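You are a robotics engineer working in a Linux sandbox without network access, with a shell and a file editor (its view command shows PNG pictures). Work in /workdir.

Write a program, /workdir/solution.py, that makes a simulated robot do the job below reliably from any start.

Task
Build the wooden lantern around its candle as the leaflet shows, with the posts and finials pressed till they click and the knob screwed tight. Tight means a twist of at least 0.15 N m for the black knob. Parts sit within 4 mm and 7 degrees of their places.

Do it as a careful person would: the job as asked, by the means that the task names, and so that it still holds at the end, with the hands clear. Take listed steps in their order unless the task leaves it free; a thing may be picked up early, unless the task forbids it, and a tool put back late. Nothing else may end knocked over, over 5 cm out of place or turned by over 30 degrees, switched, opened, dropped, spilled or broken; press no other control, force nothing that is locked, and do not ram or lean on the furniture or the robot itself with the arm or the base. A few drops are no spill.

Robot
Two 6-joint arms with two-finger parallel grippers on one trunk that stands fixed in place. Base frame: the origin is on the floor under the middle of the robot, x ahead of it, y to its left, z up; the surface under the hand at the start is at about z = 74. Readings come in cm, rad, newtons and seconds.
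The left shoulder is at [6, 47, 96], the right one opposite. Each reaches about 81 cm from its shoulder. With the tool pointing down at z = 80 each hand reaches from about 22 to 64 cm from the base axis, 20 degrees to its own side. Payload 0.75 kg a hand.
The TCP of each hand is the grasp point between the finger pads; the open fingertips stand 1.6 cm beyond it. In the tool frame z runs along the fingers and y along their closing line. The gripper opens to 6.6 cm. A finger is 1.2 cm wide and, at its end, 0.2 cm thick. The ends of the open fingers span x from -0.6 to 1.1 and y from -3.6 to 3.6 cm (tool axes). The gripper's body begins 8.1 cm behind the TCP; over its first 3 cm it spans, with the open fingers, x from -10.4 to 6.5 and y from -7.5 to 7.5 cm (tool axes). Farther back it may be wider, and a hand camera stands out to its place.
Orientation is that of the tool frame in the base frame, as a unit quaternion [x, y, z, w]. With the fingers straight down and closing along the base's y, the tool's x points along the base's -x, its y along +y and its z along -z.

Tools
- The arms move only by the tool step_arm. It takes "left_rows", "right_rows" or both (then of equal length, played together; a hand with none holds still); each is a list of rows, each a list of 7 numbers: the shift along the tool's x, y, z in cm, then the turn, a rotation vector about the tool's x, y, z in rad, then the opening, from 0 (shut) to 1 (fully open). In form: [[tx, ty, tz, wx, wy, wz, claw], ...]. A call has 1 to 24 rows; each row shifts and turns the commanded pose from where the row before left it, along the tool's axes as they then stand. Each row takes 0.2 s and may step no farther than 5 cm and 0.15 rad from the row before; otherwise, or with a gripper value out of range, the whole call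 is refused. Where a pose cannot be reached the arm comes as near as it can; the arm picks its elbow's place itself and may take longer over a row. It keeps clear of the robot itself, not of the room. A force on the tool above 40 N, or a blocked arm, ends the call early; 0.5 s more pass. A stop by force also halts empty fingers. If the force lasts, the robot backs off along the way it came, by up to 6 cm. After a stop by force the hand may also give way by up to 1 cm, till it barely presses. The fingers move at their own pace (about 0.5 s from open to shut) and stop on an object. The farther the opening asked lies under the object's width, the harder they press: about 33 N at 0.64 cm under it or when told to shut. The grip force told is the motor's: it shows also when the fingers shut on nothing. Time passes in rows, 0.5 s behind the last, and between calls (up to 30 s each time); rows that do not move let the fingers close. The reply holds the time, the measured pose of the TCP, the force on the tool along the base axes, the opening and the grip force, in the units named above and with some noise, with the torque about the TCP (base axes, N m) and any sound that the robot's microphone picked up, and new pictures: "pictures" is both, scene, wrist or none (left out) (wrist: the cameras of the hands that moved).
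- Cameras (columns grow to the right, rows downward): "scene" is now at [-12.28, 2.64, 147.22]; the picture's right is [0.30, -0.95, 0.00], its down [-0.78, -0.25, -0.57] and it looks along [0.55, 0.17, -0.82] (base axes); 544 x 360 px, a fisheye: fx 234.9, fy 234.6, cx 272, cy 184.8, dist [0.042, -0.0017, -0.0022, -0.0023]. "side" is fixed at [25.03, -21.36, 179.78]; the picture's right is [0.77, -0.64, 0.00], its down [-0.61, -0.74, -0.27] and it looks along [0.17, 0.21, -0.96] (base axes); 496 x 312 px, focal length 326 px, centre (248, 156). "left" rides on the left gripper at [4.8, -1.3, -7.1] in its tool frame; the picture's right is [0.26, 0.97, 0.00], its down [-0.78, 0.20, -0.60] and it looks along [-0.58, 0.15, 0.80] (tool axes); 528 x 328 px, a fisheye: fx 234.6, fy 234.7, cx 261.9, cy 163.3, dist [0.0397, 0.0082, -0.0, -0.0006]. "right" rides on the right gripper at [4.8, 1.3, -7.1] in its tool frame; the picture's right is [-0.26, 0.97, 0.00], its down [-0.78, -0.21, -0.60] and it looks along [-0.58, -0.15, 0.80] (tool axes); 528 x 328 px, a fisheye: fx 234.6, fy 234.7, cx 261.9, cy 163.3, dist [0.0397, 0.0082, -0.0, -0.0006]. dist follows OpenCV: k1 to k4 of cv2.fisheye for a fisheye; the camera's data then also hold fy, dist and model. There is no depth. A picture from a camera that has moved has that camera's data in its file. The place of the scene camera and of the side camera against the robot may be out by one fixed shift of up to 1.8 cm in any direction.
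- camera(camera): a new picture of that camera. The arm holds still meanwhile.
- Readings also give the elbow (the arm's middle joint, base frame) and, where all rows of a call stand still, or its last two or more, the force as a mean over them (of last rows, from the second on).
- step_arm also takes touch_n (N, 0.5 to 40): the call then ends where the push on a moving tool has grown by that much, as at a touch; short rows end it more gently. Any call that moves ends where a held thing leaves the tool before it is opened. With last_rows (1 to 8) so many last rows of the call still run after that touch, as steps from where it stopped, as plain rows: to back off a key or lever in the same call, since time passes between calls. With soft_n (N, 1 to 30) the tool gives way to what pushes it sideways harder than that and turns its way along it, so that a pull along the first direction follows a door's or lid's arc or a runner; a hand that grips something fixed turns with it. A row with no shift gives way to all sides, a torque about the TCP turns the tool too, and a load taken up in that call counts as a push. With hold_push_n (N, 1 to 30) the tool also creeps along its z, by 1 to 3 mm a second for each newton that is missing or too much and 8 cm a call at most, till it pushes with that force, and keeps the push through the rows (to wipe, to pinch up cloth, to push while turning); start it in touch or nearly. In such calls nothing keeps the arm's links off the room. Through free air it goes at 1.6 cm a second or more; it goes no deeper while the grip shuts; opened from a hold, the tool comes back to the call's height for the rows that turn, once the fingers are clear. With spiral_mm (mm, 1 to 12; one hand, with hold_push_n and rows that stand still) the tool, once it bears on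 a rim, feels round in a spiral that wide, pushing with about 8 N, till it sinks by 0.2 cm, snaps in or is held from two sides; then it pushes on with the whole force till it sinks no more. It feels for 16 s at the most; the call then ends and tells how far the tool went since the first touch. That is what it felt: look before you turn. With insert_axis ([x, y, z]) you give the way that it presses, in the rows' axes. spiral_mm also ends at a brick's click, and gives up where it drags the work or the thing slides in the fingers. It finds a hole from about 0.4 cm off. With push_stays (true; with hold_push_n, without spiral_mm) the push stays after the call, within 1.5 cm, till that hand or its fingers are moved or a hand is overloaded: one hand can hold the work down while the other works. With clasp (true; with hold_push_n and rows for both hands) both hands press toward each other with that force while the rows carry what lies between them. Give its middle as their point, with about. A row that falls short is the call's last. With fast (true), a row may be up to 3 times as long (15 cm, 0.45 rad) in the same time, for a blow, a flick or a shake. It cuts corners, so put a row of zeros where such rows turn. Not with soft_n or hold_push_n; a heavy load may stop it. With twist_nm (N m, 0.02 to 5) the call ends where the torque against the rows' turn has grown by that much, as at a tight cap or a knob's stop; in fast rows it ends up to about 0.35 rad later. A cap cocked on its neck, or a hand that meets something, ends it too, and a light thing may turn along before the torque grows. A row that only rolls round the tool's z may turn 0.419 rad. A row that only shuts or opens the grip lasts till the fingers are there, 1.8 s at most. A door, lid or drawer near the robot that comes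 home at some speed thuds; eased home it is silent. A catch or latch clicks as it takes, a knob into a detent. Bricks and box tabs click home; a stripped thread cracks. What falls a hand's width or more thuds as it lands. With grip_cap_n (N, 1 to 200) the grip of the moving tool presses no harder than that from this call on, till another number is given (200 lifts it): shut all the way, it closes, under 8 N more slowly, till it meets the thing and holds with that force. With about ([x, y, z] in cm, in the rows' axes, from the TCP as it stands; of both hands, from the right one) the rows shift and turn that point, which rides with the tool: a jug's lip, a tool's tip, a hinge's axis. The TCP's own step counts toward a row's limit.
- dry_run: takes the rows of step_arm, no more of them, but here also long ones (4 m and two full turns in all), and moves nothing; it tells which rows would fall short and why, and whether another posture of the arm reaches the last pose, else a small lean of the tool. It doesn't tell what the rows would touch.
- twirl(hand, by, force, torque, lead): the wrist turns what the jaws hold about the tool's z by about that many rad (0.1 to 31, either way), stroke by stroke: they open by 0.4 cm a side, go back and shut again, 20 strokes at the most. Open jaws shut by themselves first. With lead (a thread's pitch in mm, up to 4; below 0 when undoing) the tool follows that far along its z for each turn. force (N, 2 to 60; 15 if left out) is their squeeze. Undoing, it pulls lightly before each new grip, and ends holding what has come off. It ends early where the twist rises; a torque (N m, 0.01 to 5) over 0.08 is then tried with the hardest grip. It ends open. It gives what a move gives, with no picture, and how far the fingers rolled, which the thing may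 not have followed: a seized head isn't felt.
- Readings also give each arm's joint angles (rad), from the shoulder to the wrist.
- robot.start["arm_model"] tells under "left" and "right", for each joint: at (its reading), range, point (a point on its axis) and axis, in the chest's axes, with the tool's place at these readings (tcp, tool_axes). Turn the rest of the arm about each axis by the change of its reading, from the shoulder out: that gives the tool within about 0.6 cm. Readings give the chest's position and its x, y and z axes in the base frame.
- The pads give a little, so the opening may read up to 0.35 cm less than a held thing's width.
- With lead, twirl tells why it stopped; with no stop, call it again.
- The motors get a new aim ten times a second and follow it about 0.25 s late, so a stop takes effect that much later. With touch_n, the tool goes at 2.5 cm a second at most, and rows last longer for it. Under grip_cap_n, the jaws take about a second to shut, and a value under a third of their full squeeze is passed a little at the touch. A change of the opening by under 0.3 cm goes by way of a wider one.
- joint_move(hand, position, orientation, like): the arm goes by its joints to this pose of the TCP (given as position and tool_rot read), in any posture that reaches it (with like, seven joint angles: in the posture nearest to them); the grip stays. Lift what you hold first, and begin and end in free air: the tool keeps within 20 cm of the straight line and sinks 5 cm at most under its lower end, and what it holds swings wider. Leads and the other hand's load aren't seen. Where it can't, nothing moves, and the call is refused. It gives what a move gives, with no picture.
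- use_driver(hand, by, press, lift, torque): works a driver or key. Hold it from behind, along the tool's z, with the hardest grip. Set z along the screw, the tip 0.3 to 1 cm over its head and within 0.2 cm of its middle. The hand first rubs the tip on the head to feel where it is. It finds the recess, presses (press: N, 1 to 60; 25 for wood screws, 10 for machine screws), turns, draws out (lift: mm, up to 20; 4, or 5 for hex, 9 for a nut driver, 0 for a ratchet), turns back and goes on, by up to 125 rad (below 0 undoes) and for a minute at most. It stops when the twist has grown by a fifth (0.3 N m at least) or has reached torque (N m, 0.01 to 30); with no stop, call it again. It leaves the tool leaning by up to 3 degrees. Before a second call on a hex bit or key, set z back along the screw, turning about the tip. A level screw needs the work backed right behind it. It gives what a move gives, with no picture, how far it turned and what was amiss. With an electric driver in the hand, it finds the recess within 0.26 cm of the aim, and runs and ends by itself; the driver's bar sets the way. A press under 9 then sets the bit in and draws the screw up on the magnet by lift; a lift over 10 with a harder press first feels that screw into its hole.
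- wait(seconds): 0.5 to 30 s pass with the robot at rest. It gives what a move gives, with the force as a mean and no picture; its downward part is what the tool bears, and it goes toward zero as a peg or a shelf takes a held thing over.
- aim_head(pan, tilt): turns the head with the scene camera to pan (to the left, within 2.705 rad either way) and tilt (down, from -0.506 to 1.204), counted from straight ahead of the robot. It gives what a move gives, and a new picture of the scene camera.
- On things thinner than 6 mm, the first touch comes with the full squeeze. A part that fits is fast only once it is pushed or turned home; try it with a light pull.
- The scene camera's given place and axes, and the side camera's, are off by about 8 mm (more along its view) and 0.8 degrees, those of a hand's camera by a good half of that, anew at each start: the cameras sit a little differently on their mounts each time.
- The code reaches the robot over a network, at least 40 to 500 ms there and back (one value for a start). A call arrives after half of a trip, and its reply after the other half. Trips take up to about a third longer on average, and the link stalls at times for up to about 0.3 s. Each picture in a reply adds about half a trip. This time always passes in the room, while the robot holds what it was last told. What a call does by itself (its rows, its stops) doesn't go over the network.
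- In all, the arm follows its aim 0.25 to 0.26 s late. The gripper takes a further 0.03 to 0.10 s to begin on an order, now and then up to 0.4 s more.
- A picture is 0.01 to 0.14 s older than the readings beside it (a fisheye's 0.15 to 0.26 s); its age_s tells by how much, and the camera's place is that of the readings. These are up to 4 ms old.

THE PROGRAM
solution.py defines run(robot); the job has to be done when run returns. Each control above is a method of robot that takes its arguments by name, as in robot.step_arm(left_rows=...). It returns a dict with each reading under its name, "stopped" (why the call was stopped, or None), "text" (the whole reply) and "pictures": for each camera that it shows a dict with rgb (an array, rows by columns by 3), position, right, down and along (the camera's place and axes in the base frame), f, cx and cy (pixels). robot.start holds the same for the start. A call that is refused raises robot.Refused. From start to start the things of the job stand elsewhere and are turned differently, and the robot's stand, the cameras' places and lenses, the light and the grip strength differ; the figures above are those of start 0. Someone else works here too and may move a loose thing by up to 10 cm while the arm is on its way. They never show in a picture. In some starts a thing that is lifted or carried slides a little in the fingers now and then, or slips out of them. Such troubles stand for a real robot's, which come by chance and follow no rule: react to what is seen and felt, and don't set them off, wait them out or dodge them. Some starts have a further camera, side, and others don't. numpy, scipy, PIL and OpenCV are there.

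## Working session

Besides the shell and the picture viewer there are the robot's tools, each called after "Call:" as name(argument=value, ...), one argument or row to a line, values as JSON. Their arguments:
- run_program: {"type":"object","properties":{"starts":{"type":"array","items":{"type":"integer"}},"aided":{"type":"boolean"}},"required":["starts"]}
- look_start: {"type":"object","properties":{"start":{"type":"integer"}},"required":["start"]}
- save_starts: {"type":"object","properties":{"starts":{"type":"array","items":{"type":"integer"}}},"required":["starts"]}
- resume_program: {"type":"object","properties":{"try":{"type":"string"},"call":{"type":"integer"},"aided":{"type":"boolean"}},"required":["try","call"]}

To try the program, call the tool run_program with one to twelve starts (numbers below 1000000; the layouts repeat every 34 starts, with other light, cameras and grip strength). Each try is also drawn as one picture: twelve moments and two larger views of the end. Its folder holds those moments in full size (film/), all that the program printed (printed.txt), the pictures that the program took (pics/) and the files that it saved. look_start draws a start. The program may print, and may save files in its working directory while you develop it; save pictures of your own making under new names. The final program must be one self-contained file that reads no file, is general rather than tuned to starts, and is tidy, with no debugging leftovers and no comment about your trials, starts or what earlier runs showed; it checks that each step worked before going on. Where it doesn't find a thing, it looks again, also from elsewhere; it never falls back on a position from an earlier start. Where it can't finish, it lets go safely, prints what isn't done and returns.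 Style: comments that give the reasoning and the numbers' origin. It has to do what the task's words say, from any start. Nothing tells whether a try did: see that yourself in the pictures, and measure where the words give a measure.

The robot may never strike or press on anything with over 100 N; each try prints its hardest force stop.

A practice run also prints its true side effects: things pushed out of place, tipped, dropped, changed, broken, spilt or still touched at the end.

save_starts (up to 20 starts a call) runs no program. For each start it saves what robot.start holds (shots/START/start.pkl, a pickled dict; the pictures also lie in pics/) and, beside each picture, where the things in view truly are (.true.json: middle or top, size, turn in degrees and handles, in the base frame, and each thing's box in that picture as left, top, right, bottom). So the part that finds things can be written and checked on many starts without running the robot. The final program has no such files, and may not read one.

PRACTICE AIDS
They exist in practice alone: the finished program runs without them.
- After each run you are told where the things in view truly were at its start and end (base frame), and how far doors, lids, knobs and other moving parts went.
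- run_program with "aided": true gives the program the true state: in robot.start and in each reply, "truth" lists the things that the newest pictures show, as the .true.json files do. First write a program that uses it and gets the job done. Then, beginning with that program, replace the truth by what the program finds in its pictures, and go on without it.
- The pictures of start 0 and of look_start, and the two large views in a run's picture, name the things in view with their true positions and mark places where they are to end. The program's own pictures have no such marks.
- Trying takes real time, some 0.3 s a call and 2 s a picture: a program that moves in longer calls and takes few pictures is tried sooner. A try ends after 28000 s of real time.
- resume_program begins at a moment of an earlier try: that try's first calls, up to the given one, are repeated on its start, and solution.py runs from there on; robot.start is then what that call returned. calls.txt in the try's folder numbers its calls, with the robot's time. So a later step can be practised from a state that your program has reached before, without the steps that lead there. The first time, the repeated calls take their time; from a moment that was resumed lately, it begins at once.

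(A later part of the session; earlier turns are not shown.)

```bash
cd /workdir && cat src/d_*.py u75.py
```

```text
# ---------------------------------------------------------------- finding things

LOOSE = ['dish', 'candle', 'roof', *BLOCK_WIDTHS, 'bead', 'knob'] + ['finial'] * 4   # the parts that have no rack


def box_corners(middle, half):
    return middle + half * np.array(list(itertools.product((-1, 1), repeat=3)))


class Finder:
    """Finds things in pictures whose poses are known: by colour in a view from above, then by edges."""
    # For each kind: its colour, the height at which it is widest, that width, and whether it is round.
    LOOKS = {'tray': (GREEN, 1.0, TRAY_SIZE, False), 'base': (BROWN, 1.6, (14.5, 14.5), False),
             'roof': (WHITE, 2.8, (13.2, 13.2), False), 'candle': (CREAM, 5.0, (4.4, 4.4), True),
             'dish': (BROWN, 1.3, (5.8, 5.8), True), 'bead': (WHITE, 1.9, (2.1, 2.1), True),
             'knob': (BLACK, 1.8, (3.0, 3.0), True), 'finial': (BLACK, 1.2, (1.8, 1.8), True),
             **{name: (BROWN, 1.1, (wide, wide), False) for name, wide in BLOCK_WIDTHS.items()}}
    AREA = np.array([[14.0, -78.0], [92.0, 70.0]])   # all of the table that either arm can reach
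    GLIMPSE = 0.02   # the weight of the faintest view that counts in full; one from 30 cm above has 1

    def __init__(self, world):
        self.world = world
        self.probe = Thing(world, None, pose(), np.zeros(6))   # stands in for a guess while it is tested
        self.front = None   # the table's front edge, as x = front[0] + front[1] * y

    def floor_at(self, place):
        """The height of what a thing would stand on here."""
        for tray in self.world.of('tray'):
            if (abs(carry(inverse(tray.pose()), place)[:2]) < np.array(TRAY_SIZE) / 2).all():
                return TABLE + TRAY_FLOOR
        return TABLE

    def on_table(self, places, margin=0.0):
        return places[..., 0] > self.front[0] + self.front[1] * places[..., 1] + margin

    def from_above(self, pictures, colour, height, cell, known=()):
        """The colour on a level plane and how well each cell was seen, leaving out what known things hide."""
        x, y = (np.arange(low, high, cell) for low, high in self.AREA.T)
        grid = np.stack(np.meshgrid(x, y, [TABLE + height], indexing='ij'), -1)[:, :, 0]
        total, weight = np.zeros(grid.shape[:2], np.float32), np.zeros(grid.shape[:2], np.float32)
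        coarse = grid[::4, ::4]   # the projection is smooth, so every fourth cell is enough
        index = np.mgrid[:len(x), :len(y)].astype(np.float32) / 4
        for picture in pictures:
            free = picture.free.copy()
            for thing in known:
                for block in thing.shape.blocks:
                    picture.blot(free, carry(thing.pose(), box_corners(*block)), 1)
            way = picture.T[:3, 3] - coarse
            sharpness = np.maximum(way[..., 2], 0) ** 4 / norm(way) ** 6 * 30 ** 2   # near and steep counts most
            maps = np.dstack([picture.pixels(coarse), sharpness]).astype(np.float32)
            u, v, sharpness = cv2.split(cv2.remap(maps, index[1], index[0], cv2.INTER_LINEAR, borderMode=cv2.BORDER_REPLICATE))
            seen = sharpness * cv2.remap(free, u, v, cv2.INTER_NEAREST)
            total += seen * cv2.remap(picture.paint[colour], u, v, cv2.INTER_LINEAR) / 255
            weight += seen
        return grid, total / (weight + 1e-6), weight

    def find_front_edge(self, pictures):
        """The table begins where the brown floor and the robot's black stand end."""
        grid, brown, weight = self.from_above(pictures, BROWN, 0, 0.5)
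        seen = ramp(weight, 0, self.GLIMPSE)
        off = (brown + self.from_above(pictures, BLACK, 0, 0.5)[1] > 0.5) * seen
        on = seen - off
        split = (np.cumsum(off - 1.5 * on, 0)[:70]).argmax(0)
        columns = np.flatnonzero((abs(grid[0, :, 1]) < 45) & (split > 0) & (seen[split + 3, np.arange(len(split))] > 0.9))
        x, y = grid[split[columns], columns, 0] + 0.25, grid[0, columns, 1]
        lines = [(np.median(x - slope * y), slope) for slope in np.arange(-0.3, 0.3, 0.01)]
        self.front = min(lines, key=lambda line: np.minimum(abs(x - line[0] - line[1] * y), 1.5).sum())

    def find_leaflet(self, picture):
        """The leaflet is the one leaning sheet that is full of print and has plain wall around it."""
        light = picture.tones[..., 0].astype(np.float32)
        printed = cv2.morphologyEx(light, cv2.MORPH_BLACKHAT, np.ones((7, 7))) > 0.15 * cv2.dilate(light, np.ones((7, 7)))
        printed = cv2.blur(cv2.morphologyEx(printed.astype(np.float32), cv2.MORPH_CLOSE, np.ones((9, 9))), (3, 3))
        wide, high = SHAPES['leaflet'].half[1], SHAPES['leaflet'].height
        sheet = [(0, y, z) for y in np.linspace(2 - wide, wide - 2, 10) for z in np.linspace(2, high - 2, 8)]
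        around = [(0, y, z) for y in (-wide - 0.5, wide + 0.5) for z in np.linspace(8, high, 10)]
        around += [(0, y, high + 1) for y in np.linspace(-wide, wide, 12)]
        places = np.mgrid[52:84:0.7, -25:25:0.7, TABLE:TABLE + 1].reshape(3, -1).T
        options = []
        for yaw in np.arange(-0.3, 0.31, 0.05):
            R = about_z(yaw) @ about_y(LEAFLET_LEAN)
            inside, outside = (picture.sample(printed, picture.pixels(places[:, None] + np.array(points) @ R.T)).mean(1)
                               for points in (sheet, around))
            options.append(((inside - outside).max(), pose(places[(inside - outside).argmax()], R)))
        return self.world.add('leaflet', max(options, key=lambda option: option[0])[1], spread(1.0, 0.01, 0.01, 0.04))

    def guesses(self, kind, pictures, count, known):
        """The poses at which the kind's colour fills its outline and stops there, best first."""
        colour, height, size, is_round = self.LOOKS[kind]
        cell = max(0.25, size[0] / 24)
        grid, paint, weight = self.from_above(pictures, colour, height, cell, known)
        seen, band = ramp(weight, 0, self.GLIMPSE), max(0.7, size[0] / 10)
        half = int((norm(size) / 2 + band) / cell) + 1
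        cells = np.mgrid[-half:half + 1, -half:half + 1].transpose(1, 2, 0) * cell
        yaws = [0] if is_round else np.radians(np.arange(-30, 31, 5) if kind == 'tray' else np.arange(-45, 45, 10))
        scores = []
        for yaw in yaws:
            beyond = norm(cells) - size[0] / 2 if is_round else (abs(cells @ about_z(yaw)[:2, :2]) - np.array(size) / 2).max(-1)
            means = []
            for kernel, doubt in (((beyond < 0) & (beyond > -2 * band), 0.25), ((beyond > 0) & (beyond < band), 0.05)):
                kernel = (kernel / kernel.sum()).astype(np.float32)
                means.append(cv2.filter2D(paint * seen, -1, kernel) / (cv2.filter2D(seen, -1, kernel) * (1 - doubt) + doubt))
            scores.append(means[0] - means[1])
        best = np.max(scores, 0)
        if self.front is not None:
            best *= self.on_table(grid)
        found = []
        for _ in range(count):
            i, j = np.unravel_index(best.argmax(), best.shape)
            if best[i, j] < 0.2:
                break
            place = grid[i, j] * [1, 1, 0]
            floor = TABLE if kind in ('tray', 'base') else TABLE + 1.4 if kind == 'roof' else self.floor_at(place)
            found.append((float(best[i, j]), upright(place + floor * UP, yaws[np.argmax([score[i, j] for score in scores])])))
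            best[norm(grid[..., :2] - place[:2]) < 0.7 * size[1]] = 0
        return found

    def settle(self, thing, pictures, doubt):
        """Fits one thing to its four best pictures; returns the share of its edges found, and how many were sought."""
        start, prior, middle = thing.pose(), np.diag(np.asarray(doubt, float) ** -2), thing.middle()
        others = [(other.shape, other.pose()) for other in self.world.things if other is not thing]
        sights = []
        for picture in sorted(pictures, key=lambda picture: norm(picture.T[:3, 3] - middle)):
            if len(sights) < 4 and picture.has(picture.free, picture.pixels(middle)):
                sights += [sight for sight in [Sight(picture, thing, start, others)] if sight.count >= 10]
        for reach in (16, 12, 8, 5, 3.5, 2.5)[2 * (thing.shape.height < 5):] if sights else ():
            for sight in sights:
                sight.project(thing.pose())
                sight.search(reach)
            to_middle = np.block([[np.eye(3), skew(thing.pose()[:3, 3] - thing.middle())], [np.zeros((3, 3)), np.eye(3)]])
            H, g = (sum(terms) for terms in zip(*(sight.evidence() for sight in sights)))
            step = np.linalg.solve(to_middle.T @ H @ to_middle + prior, to_middle.T @ g + prior @ step_to(start, thing.pose()))
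            thing.put(nudged(thing.pose(), step), doubt)
        return agreement(sights), sum(sight.worth.sum() for sight in sights)

    def obstacles(self):
        return [thing for thing in self.world.things if thing.kind not in ('tray', 'wall', 'stand')]

    def coverage(self, pictures):
        """Places all over the table, and how well the pictures show what may lie there."""
        grid, _, weight = self.from_above(pictures, BLACK, 1.0, 1.5, self.obstacles())
        return grid, weight

    def find(self, kinds, pictures):
        """Adds to the world those of the kinds that show in the pictures, the clearest first."""
        kinds, found = list(kinds), []
        for group in (('roof', 'candle'), tuple(self.LOOKS)):   # tall things hide small ones
            options, known = [], self.obstacles()
            for kind in sorted(set(kinds) & set(group)):
                self.probe.kind, self.probe.shape = kind, SHAPES[kind]
                for score, T in self.guesses(kind, pictures, kinds.count(kind) + 3, known):
                    self.probe.put(T, self.doubt(kind, 0.6))
                    share, worth = self.settle(self.probe, pictures, self.doubt(kind, 0.6))
                    options.append((share * worth / (worth + 4) + 0.5 * score, kind, self.probe.pose()))
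            for merit, kind, T in sorted(options, key=lambda option: -option[0]):
                taken = any(self.clash(kind, T, thing) for thing in self.world.of('base', *LOOSE) if thing.parent is None)
                if merit > 0.7 and kind in kinds and not taken:
                    found.append(self.world.add(kind, T, self.doubt(kind, 0.25)))
                    kinds.remove(kind)
        return found

    @staticmethod
    def clash(kind, T, thing):
        """Whether a find lies where a known thing does. A block that is partly under the roof cannot be told by its size."""
        shape = SHAPES[kind]
        if thing.kind == 'roof':
            corners = carry(inverse(thing.pose()) @ T, box_corners(shape.middle, shape.half))
            return kind in BLOCK_WIDTHS and abs(corners[:, :2]).max(1).min() < thing.shape.half[0] - 0.5
        return norm(T[:2, 3] - thing.pose()[:2, 3]) < 0.8 * max(thing.shape.half[0], shape.half[0])

    @staticmethod
    def doubt(kind, shift):
        """Loose parts stand flat, but the roof may lie askew on a rim or on other parts."""
        return spread(shift, shift, shift / 5, shift / 4) if kind == 'roof' else spread(shift, 0.02, 0.003, shift / 3)
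from rp import *
PX[:]=[None]
def lying(place,heading): return upright(place,heading)@pose((-0.9,0,0.83),about_y(np.pi/2))
def fit(f,p,T,others):
    f.probe.put(T,np.zeros(6)); s=Sight(p,f.probe,T,others)
    if s.count<10: return 0,0,0
    for reach in (6,4,2.5,2.5):
        s.project(T); s.search(reach); H,g=s.evidence(); T=shifted(T,np.linalg.solve(H[:3,:3]+np.eye(3)/.4**2,g[:3]))
    s.project(T); s.search(4); s.evidence(); miss=((s.found-s.spots)*s.across).sum(1); miss-=np.median(miss[s.hit]) if s.hit.any() else 0
    cm=miss*norm(p.T[:3,3]-T[:3,3])/p.focus[0]
    return s.share,s.worth.sum(),np.where(s.hit,np.minimum(abs(cm),.12),.12).mean()
def test(f,thing,pictures):
    others=[(t.shape,t.pose()) for t in f.world.things if t is not thing]
    place=thing.middle()*[1,1,0]; place[2]=f.floor_at(place); f.probe.kind,f.probe.shape='finial',SHAPES['finial']
    return np.array([[fit(f,p,T,others) for p in pictures] for T in [pose(place)]+[lying(place,k*np.pi/12) for k in range(24)]])
def fmt(o):
    e=o[...,2].mean(1); k=e[1:].argmin(); sec=min(e[1+j] for j in range(24) if abs(wrap(j-k,24))>3)
    return 'up %d %s ly %d@%d (%d) r %.2f %s'%(e[0]*1e3,(o[0,:,2]*1e3).astype(int),e[1+k]*1e3,15*k,sec*1e3,e[1+k]/e[0],'<<<' if e[1+k]<e[0] else '')
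if __name__=='__main__':
  for A in sys.argv[1:]:
    for fn in sorted(glob.glob(f'/tmp/fin/{A}_near*')):
        b,part,near=Un(open(fn,'rb')).load()
        t0=time.time(); r=fmt(test(b.bench.finder,part,near))
        print(A,fn.split('near')[1][:-4].rjust(3),r.replace('0.','.'),flush=True)
  print(time.time()-t0)
```

```bash
cd /workdir && cat src/c_*.py
```

```text
# ---------------------------------------------------------------- pictures

class Picture:
    """One picture with its lens, its pose T, and how much each pixel has of each of the kit's colours."""

    def __init__(self, data, camera):
        self.camera, self.T, self.q = camera, camera.pose(), camera.parent and camera.parent.q
        self.focus = np.array([data['f'], data.get('fy', data['f'])])
        self.centre = np.array([data['cx'], data['cy']]) - 0.5   # counted from the first pixel's middle
        self.fisheye = np.array(data['dist']) if data.get('model') == 'fisheye' else None
        rgb = cv2.GaussianBlur(data['rgb'].astype(np.float32), (0, 0), 0.6)
        rows, columns = rgb.shape[:2]
        self.inside = np.zeros((rows, columns), np.uint8)
        cv2.circle(self.inside, (columns // 2, rows // 2), round(1.19 * data['f']), 1, -1)   # the lens's circle
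        self.inside[:3] = self.inside[-3:] = self.inside[:, :3] = self.inside[:, -3:] = 0
        self.free = self.inside.copy()
        # Colour steps count half as much again as brightness steps: shadows make none.
        tones = cv2.transform(rgb, np.array([[1 / 3, 1 / 3, 1 / 3], [1.5, -1.5, 0], [0, 1.5, -1.5]]))
        self.tones = (tones * 64).astype(np.int16)   # whole numbers save memory
        self.paint, self.sights = self._colours(cv2.GaussianBlur(rgb, (0, 0), 0.5)), {}

    def _colours(self, rgb):
        """Colours are judged against the grey table, which takes out exposure and colour cast."""
        grid = np.mgrid[34:76:1.5, -60:60:1.5, TABLE:TABLE + 1].reshape(3, -1).T
        spots = self.pixels(grid)
        seen = self.sample(rgb, spots)[self.has(self.inside, spots)] + 1
        seen = seen[seen[:, 1] > 85]
        if self.camera.greys:
            known = np.median(np.diff(np.log(self.camera.greys)), 0)
            grey = seen[(abs(np.diff(np.log(seen)) - known) < [0.04, 0.06]).all(1)]
        else:   # trays, wood and floor are all more yellow than the table
            yellow = np.log(seen[:, 1] / seen[:, 2])
            grey = seen[abs(yellow - np.quantile(yellow, 0.2)) < 0.04]
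        if len(grey) > 60 or not self.camera.greys:
            self.camera.greys.append(np.median(grey, 0))
        # The cast belongs to the camera, the brightness also to the view.
        greys = np.array(self.camera.greys)
        table = np.median(greys / greys[:, 1:2], 0) * np.sqrt(greys[-1, 1] * np.median(greys[:, 1]))
        level = np.log((rgb + 12) / (table + 12).astype(np.float32))
        red, yellow, light = level[..., 0] - level[..., 1], level[..., 1] - level[..., 2], level[..., 1]
        paint = [None] * 6
        paint[GREEN] = ramp(-red, 0.025, 0.06) * ramp(yellow, 0.03, 0.09)
        paint[BROWN] = ramp(red, 0.07, 0.14)
        paint[CREAM] = ramp(yellow, 0.04, 0.13) * ramp(red, -0.045, -0.015) * ramp(-red, -0.2, -0.12) * ramp(light, -0.7, -0.4)
        plain = ramp(-yellow, -0.1, -0.04) * ramp(-red, -0.1, -0.05)
        paint[GREY] = plain * ramp(light, -1.1, -0.7)
        paint[WHITE] = plain * np.clip(ramp(light, 0.02, 0.2) + ramp(-yellow, 0.02, 0.08), 0, 1) * ramp(light, -0.2, 0)
        paint[BLACK] = ramp(-light, 0.55, 0.95) * ramp(-red, -0.2, -0.1)
        return [(layer * 255).astype(np.uint8) for layer in paint]

    def pixels(self, points):
        seen = (points - self.T[:3, 3]) @ self.T[:3, :3]
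        if self.fisheye is None:
            scale = 1 / np.maximum(seen[..., 2], 1e-3)
        else:
            aside = np.hypot(seen[..., 0], seen[..., 1]) + 1e-9
            angle = np.minimum(np.arctan2(aside, seen[..., 2]), 1.6)
            k, square = self.fisheye, angle * angle
            scale = angle * (1 + square * (k[0] + square * (k[1] + square * (k[2] + square * k[3])))) / aside
        return self.centre + self.focus * seen[..., :2] * scale[..., None]

    @staticmethod
    def sample(image, spots):
        flat = spots.reshape(-1, 2).astype(np.float32)
        padded = np.concatenate([flat, np.zeros((-len(flat) % 256, 2), np.float32)]).reshape(-1, 256, 2)
        values = cv2.remap(image, padded, None, cv2.INTER_LINEAR, borderMode=cv2.BORDER_REPLICATE)
        return values.reshape(-1, *image.shape[2:])[:len(flat)].reshape(*spots.shape[:-1], *image.shape[2:])

    @staticmethod
    def has(mask, spots):
        index = np.clip(spots + 0.5, 0, [mask.shape[1] - 1, mask.shape[0] - 1]).astype(int)
        return mask[index[..., 1], index[..., 0]] > 0

    def shows(self, thing):
        """The share of its edges that were found, and how many were sought, of a thing and all that it carries."""
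        sights = [sight for other, sight in self.sights.items() if other is thing or other.under(thing)]
        return agreement(sights), sum(sight.worth.sum() for sight in sights)

    def blot(self, mask, corners, border=0):
        """Clears from the mask what the convex body with these corners covers."""
        corners = np.asarray(corners)
        share = np.linspace(0, 1, 6)[:, None, None, None]   # a fisheye bends the edges
        spots = self.pixels((corners * share + corners[:, None] * (1 - share)).reshape(-1, 3))
        hull = cv2.convexHull(np.clip(spots, -2000, 2000).round().astype(np.int32))
        cv2.fillConvexPoly(mask, hull, 0)
        if border:
            cv2.polylines(mask, [hull], True, 0, 2 * border)


class Sight:
    """The edges of one thing in one picture: where they should be, and where they are found."""

    def __init__(self, picture, thing, T, others):
        self.picture, self.thing = picture, thing
        eye = picture.T[:3, 3]
        own_eye = carry(inverse(T), eye)
        edges = thing.shape.outline(own_eye)
        points = carry(T, edges[:, :3])
        keep = picture.has(picture.inside if thing.kind == 'fingers' else picture.free, picture.pixels(points))
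        keep &= norm(cross(edges[:, 3:6], unit(own_eye - edges[:, :3]))) > 0.15   # not seen end on
        if thing.kind != 'fingers':   # very near, the error of the camera's place is too large
            keep &= norm(points - eye) > 7
        view = own_eye - edges[:, :3]
        rim = ((view * edges[:, 6:9]).sum(1) > 0) != ((view * edges[:, 9:12]).sum(1) > 0)
        keep &= rim | (thing.kind != 'finial')   # black on black shows no edge
        middle = carry(T, thing.shape.middle) - eye
        for shape, place in [(thing.shape, T)] + others if keep.any() else ():
            way = carry(place, shape.middle) - eye
            span = shape.radius / norm(way) + thing.shape.radius / norm(middle)
            if keep.any() and (span > 0.7 or norm(unit(way) - unit(middle)) < 1.1 * span):
                back = inverse(place)
                keep[keep] = ~shape.hides(carry(back, points[keep]), carry(back, eye))
        self.edges, self.rim = edges[keep], rim[keep]
        self.count, self.reach, self.share, self.worth = len(self.edges), None, 0.0, np.zeros(0)

    def project(self, T):
        """Works out each point's pixel, and how that moves across the edge as the thing does."""
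        points = carry(T, self.edges[:, :3])
        self.spots = self.picture.pixels(points)
        slope = (self.picture.pixels(points[:, None] + 1e-3 * np.eye(3)) - self.spots[:, None]) / 1e-3
        along = np.einsum('ni,nij->nj', self.edges[:, 3:6] @ T[:3, :3].T, slope)
        out = np.einsum('ni,nij->nj', (self.edges[:, 6:9] + self.edges[:, 9:12]) @ T[:3, :3].T, slope)
        across = unit(along[:, ::-1] * [1, -1])
        self.across = across * np.where((across * out).sum(1) < 0, -1, 1)[:, None]
        # Points nearer than 4 px to each other read the same pixels and so count for less.
        self.worth = np.minimum(norm(along) * self.edges[:, 13] / 4, 1)
        push = np.einsum('nij,nj->ni', slope, self.across)
        self.lever = np.c_[push, cross(points - carry(T, self.thing.shape.middle), push)]

    def doubt(self, covariance):
        """How far, in pixels, the edges may lie from where they are expected."""
        return 2.5 * np.sqrt(np.quantile(((self.lever @ covariance) * self.lever).sum(1), 0.8))

    def search(self, reach):
        """Looks across each edge for the sharpest step that has the thing's colour on its inner side."""
        self.reach = reach
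        stride = max(0.5, reach / 16)
        steps = np.arange(-round(reach / stride) - 5, round(reach / stride) + 6) * stride
        line = self.spots[:, None] + steps[:, None] * self.across[:, None]
        aside = 1.3 * self.across[:, None, ::-1] * [1, -1]
        tones = self.picture.sample(self.picture.tones, np.array([line - aside, line, line + aside])).mean(0) / 64
        sharp = norm(tones[:, 3:] - tones[:, :-3]) / np.sqrt(tones[:, 3:, 0] + tones[:, :-3, 0] + 16)
        paint = np.zeros(line.shape[:2])
        for colour in np.unique(self.edges[:, 12]):
            rows = self.edges[:, 12] == colour
            paint[rows] = self.picture.sample(self.picture.paint[int(colour)], line[rows]) / 255
        inner, outer = np.maximum(paint[:, :-9], paint[:, 2:-7]), paint[:, 9:]
        before, middle, after = sharp[:, 2:-4], sharp[:, 3:-3], sharp[:, 4:-2]
        where = (steps[:-9] + steps[9:]) / 2
        contrast = np.maximum(inner - outer, 0)
        if reach > 9:   # from afar only the border of the colour can be told from other edges
            fits = contrast * self.rim[:, None]
        else:
            fits = np.where(self.rim[:, None], (inner + contrast) / 2, np.maximum(inner, outer) / 2)
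        peak = (middle >= before) & (middle > after) & (middle > 0.3) & (fits > 0.12)
        score = peak * np.sqrt(middle) * fits * np.exp(-0.5 * (where / (0.6 * reach)) ** 2)
        best = np.arange(self.count), score.argmax(1)
        bend = np.minimum(before[best] - 2 * middle[best] + after[best], -1e-6)
        offset = where[best[1]] + stride * np.clip((before[best] - after[best]) / bend / 2, -1, 1)
        self.found = self.spots + offset[:, None] * self.across
        self.hit = score[best] > 0
        if self.thing.kind != 'fingers':
            self.hit &= self.picture.has(self.picture.free, self.found)

    def evidence(self):
        """The normal equations for the step of the thing against the camera."""
        miss = ((self.found - self.spots) * self.across).sum(1)
        self.share = (self.worth * self.hit * (abs(miss) < 1.1)).sum() / self.worth.sum()
        noise = max(0.5, self.reach / 5)
        weight = self.worth * self.hit / (1 + (miss / (2 * noise)) ** 2) ** 2 / noise ** 2
        # Blur and glare swell or shrink an outline by about 0.3 px; a seventh unknown takes that up.
        lever = np.c_[self.lever, self.rim]
        H, g = lever.T @ (lever * weight[:, None]), lever.T @ (weight * miss)
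        swell = H[:6, 6] / (H[6, 6] + 1 / 0.3 ** 2)
        H, g = H[:6, :6] - np.outer(swell, H[6, :6]), g[:6] - swell * g[6]
        # However many points agree, no picture fixes a thing better than to a third of a pixel.
        distance = norm(self.thing.middle() - self.picture.T[:3, 3])
        limit = max(0.015, 0.6 * noise * distance / self.picture.focus[0])
        damping = np.eye(6) + H * np.repeat([limit, limit / self.thing.shape.radius], 3) ** 2
        return np.linalg.solve(damping, H), np.linalg.solve(damping, g)


def agreement(sights):
    """The share of all the edges sought that were found in their places."""
    return sum(s.share * s.worth.sum() for s in sights) / (sum(s.worth.sum() for s in sights) + 1e-9)


# ---------------------------------------------------------------- the estimate of where everything is

class Frame:
    """A pose under a parent frame, with six unknowns in the estimate that nudge it."""

    def __init__(self, world, T, doubt, parent=None):
        self.world, self.unknowns = world, world.allot(6)
        self.put(T, doubt, parent)

    def put(self, T, doubt, parent=None):
        self.nominal, self.parent = T, parent
        self.world.forget(self.unknowns, doubt)

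    def loosen(self, doubt, about=None):
        """Adds doubt; that of the turn may be about another point of the parent frame."""
        lever = np.eye(6)
        if about is not None:
            lever[:3, 3:] = skew(about - self.local()[:3, 3])
        self.world.P[self.unknowns, self.unknowns] += lever @ np.diag(np.square(doubt)) @ lever.T

    def local(self):
        return nudged(self.nominal, self.world.x[self.unknowns])

    def pose(self):
        return self.local() if self.parent is None else self.parent.pose() @ self.local()

    def lever(self, point):
        """How the unknowns shift and turn a point that rides on this frame."""
        if self.parent is None:
            lever, axes = np.zeros((6, len(self.world.x))), np.eye(3)
        else:
            lever, axes = self.parent.lever(point), self.parent.pose()[:3, :3]
        lever[:3, self.unknowns] = np.hstack([axes, skew(self.pose()[:3, 3] - point) @ axes])
        lever[3:, self.unknowns] = np.hstack([np.zeros((3, 3)), axes])
        return lever

    def under(self, frame):
        return self.parent is not None and (self.parent is frame or self.parent.under(frame))


class Camera(Frame):
    def __init__(self, world, T, doubt, parent=None):
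        super().__init__(world, T, doubt, parent)
        self.greys = []   # the table's colour in each of its pictures


class Thing(Frame):
    def __init__(self, world, kind, T, doubt, parent=None):
        super().__init__(world, T, doubt, parent)
        self.kind, self.shape = kind, SHAPES.get(kind)

    def middle(self):
        return carry(self.pose(), self.shape.middle)


class Wrist:
    """Where a hand truly is, given its motors' readings q.

    The task says that a hand lies some millimetres and up to 6 degrees off its readings. That is
    modelled as a zero error of each joint, a sag of the three loaded joints, a shift and tip of
    the arm's foot, and a small remainder that wanders as the arm moves.
    """
    DOUBT = np.array([0.02, 0.012, 0.012, 0.04, 0.04, 0.04] + [0.012] * 3 + [0.5, 0.5, 0.7, 0.005, 0.005])
    WANDER = np.array([0.07] * 3 + [0.0025] * 3)
    parent = None

    def __init__(self, world, side, q):
        self.world, self.side, self.q = world, side, q
        self.errors, self.rest = world.allot(14), world.allot(6)
        world.forget(self.errors, self.DOUBT)
        world.forget(self.rest, self.WANDER)
        self.known = None, None

    def read(self, q):
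        moved = step_to(linkage(self.side, q)[0], linkage(self.side, self.q)[0])
        kept = 0.9 * np.exp(-norm(moved[:3]) / 15 - norm(moved[3:]))
        self.q = q
        x, P = self.world.x, self.world.P
        x[self.rest] *= kept
        P[self.rest] *= kept
        P[:, self.rest] *= kept
        P[self.rest, self.rest] += (1 - kept ** 2) * np.diag(self.WANDER ** 2)

    def _model(self, q):
        errors = self.world.x[self.errors]
        load = np.diag(loads(self.side, q))[:, [1, 2, 4]]
        T, points, axes = linkage(self.side, q + errors[:6] + load @ errors[6:9])
        foot = pose(SHOULDER[self.side] + errors[9:12], turn([*errors[12:], 0])) @ pose(-SHOULDER[self.side])
        return nudged(foot @ T, self.world.x[self.rest]), points, axes, load

    def _now(self):
        key = self.q.tobytes() + self.world.x[self.errors.start:self.rest.stop].tobytes()
        if key != self.known[0]:
            self.known = key, self._model(self.q)
        return self.known[1]

    def pose(self, q=None):
        return (self._now() if q is None else self._model(q))[0]

    def lever(self, point):
        T, points, axes, load = self._now()
        joints = np.vstack([cross(axes, point - points).T, axes.T])

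        def rigid(origin):
            return np.block([[np.eye(3), skew(origin - point)], [np.zeros((3, 3)), np.eye(3)]])

        lever = np.zeros((6, len(self.world.x)))
        lever[:, self.errors] = np.hstack([joints, joints @ load, rigid(SHOULDER[self.side])[:, :5]])
        lever[:, self.rest] = rigid(T[:3, 3])
        return lever

    def under(self, frame):
        return False


class World:
    """A Kalman filter over the errors of arms and cameras and the poses of all things."""
    # The farthest, in pixels, that a thing's edges are sought: large plain things can be followed
    # from far off, small ones would be mistaken for their neighbours.
    REACH = {'tray': 48, 'base': 40, 'fingers': 40, 'roof': 12, 'post': 7, 'panel': 7, 'rack': 7, 'sticks': 7}

    def __init__(self):
        self.x, self.P, self.things = np.zeros(0), np.zeros((0, 0)), []

    def allot(self, count):
        self.x, self.P = np.pad(self.x, (0, count)), np.pad(self.P, (0, count))
        return slice(len(self.x) - count, len(self.x))

    def forget(self, unknowns, doubt):
        self.x[unknowns] = self.P[unknowns] = self.P[:, unknowns] = 0
        self.P[unknowns, unknowns] = np.diag(np.square(doubt))

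    def add(self, kind, T, doubt, parent=None):
        self.things.append(Thing(self, kind, T, doubt, parent))
        return self.things[-1]

    def of(self, *kinds):
        return [thing for thing in self.things if thing.kind in kinds]

    def sight(self, picture, thing):
        others = [(other.shape, other.pose()) for other in self.things if other is not thing]
        return Sight(picture, thing, thing.pose(), [] if thing.kind == 'fingers' else others)

    def study(self, picture, things, tries=2):
        """Improves the estimate from one picture; returns each thing's Sight.

        A fit that finds few edges may have caught the wrong ones. It is then repeated with more
        doubt about the camera's pose, and from other likely turns of it; the best fit counts.
        """
        start, P, camera = self.x.copy(), self.P, picture.camera
        slack = camera.parent.rest if camera.parent else camera.unknowns
        wider = P.copy()
        wider[slack, slack] += np.diag((4 * Wrist.WANDER) ** 2)
        lever = camera.lever(picture.T[:3, 3])[3:]
        kicks = 1.3 * np.linalg.solve(np.linalg.cholesky(lever @ wider @ lever.T), lever @ wider)
        fits = []
        for k, kick in enumerate([0, 0, *kicks, *-kicks][:tries]):
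            self.x, self.P = start + kick, wider if k else P
            fitted, sights = self._fit(picture, things, start)
            fits.append((agreement(sights.values()) - 0.08 * (k > 0), -k, self.x, fitted, sights))
            if fits[-1][0] > 0.68:
                break
        share, _, x, fitted, sights = max(fits)
        self.x, self.P = (start, P) if tries > 2 and share < 0.35 else (x, fitted)
        picture.T = camera.pose()
        return sights

    def anchor(self, picture, things):
        """Fits the pose of a hand's earlier picture to what has been learnt since. That teaches nothing else."""
        wrist = picture.camera.parent
        kept = self.x, self.P, wrist.q
        self.x, self.P, wrist.q = self.x.copy(), np.zeros_like(self.P), picture.q
        self.forget(wrist.rest, 2 * Wrist.WANDER)
        self.study(picture, things)
        self.x, self.P, wrist.q = kept

    def trace(self, picture, thing, slips):
        """Follows a thing that may have slipped by a mix of three steps; returns the best fit's share and unknowns."""
        start, P = self.x, self.P
        family = [other for other in self.things if other is thing or other.under(thing)]
        self.P = np.zeros_like(P)
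        self.P[thing.unknowns, thing.unknowns] = 0.3 * slips.T @ slips + np.diag(spread(0.02, 0.02, 0.003, 0.003) ** 2)
        fits = []
        for mix in sorted(itertools.product((0, -1, 1), repeat=3), key=norm):
            self.x = start.copy()
            self.x[thing.unknowns] += mix @ slips
            sights = self._fit(picture, family, self.x.copy())[1]
            fits.append((agreement(sights.values()) - 0.02 * norm(mix), self.x[thing.unknowns].tolist()))
            if fits[-1][0] > 0.75:
                break
        self.x, self.P = start, P
        return max(fits)

    def _fit(self, picture, things, start):
        """Fits the things' edges, from far to near."""
        camera, P = picture.camera, self.P
        picture.T = camera.pose()
        placed = {thing: (thing.shape, thing.pose()) for thing in self.things}
        sights, doubted = {}, set()
        for attempt in range(8):
            used, wide = [], False
            for thing in things:
                old = sights.get(thing)
                if old is None or (old.reach or 99) > 6:   # what is hidden changes with larger steps
                    others = [entry for other, entry in placed.items() if thing.kind != 'fingers' and other is not thing]
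                    sights[thing] = Sight(picture, thing, thing.pose(), others)
                sight = sights[thing]
                if sight.count < 6 or thing in doubted:
                    sight.reach = 2.5
                    continue
                sight.project(thing.pose())
                lever = thing.lever(thing.middle()) - camera.lever(thing.middle())
                reach, limit = sight.doubt(lever @ P @ lever.T), self.REACH.get(thing.kind, 12)
                if reach > 1.5 * limit and attempt < 3:
                    wide = True
                    continue
                last = old.reach if old is not None and old.reach else None
                sight.search(float(np.clip(reach, 2.5, limit) if last is None else max(2.5, np.clip(reach, last / 2.2, last / 1.4))))
                wide |= sight.reach > 2.5
                used.append((sight, lever))
            if not used:
                continue
            levers = np.vstack([lever for _, lever in used])
            spread_out = levers @ self.P
            for _ in range(3):
                H, g = zip(*(sight.evidence() for sight, _ in used))
                H = block_diag(*H)
                gain = np.linalg.solve((np.eye(len(H)) + H @ spread_out @ levers.T).T, spread_out).T
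                self.x = start + gain @ (np.concatenate(g) + H @ levers @ (self.x - start))
                picture.T = camera.pose()
                for sight, _ in used:
                    sight.project(sight.thing.pose())
            P = self.P - gain @ H @ spread_out
            placed = {thing: (thing.shape, thing.pose()) for thing in self.things}
            # A thing whose edges are mostly missing is not where it was thought; it must not pull at the rest.
            missing = {sight.thing for sight, _ in used if sight.reach <= 2.5 and sight.share < 0.3}
            doubted |= missing
            if not wide and not missing:
                break
        if not used:
            self.x, P = start, self.P
        return (P + P.T) / 2, sights
```

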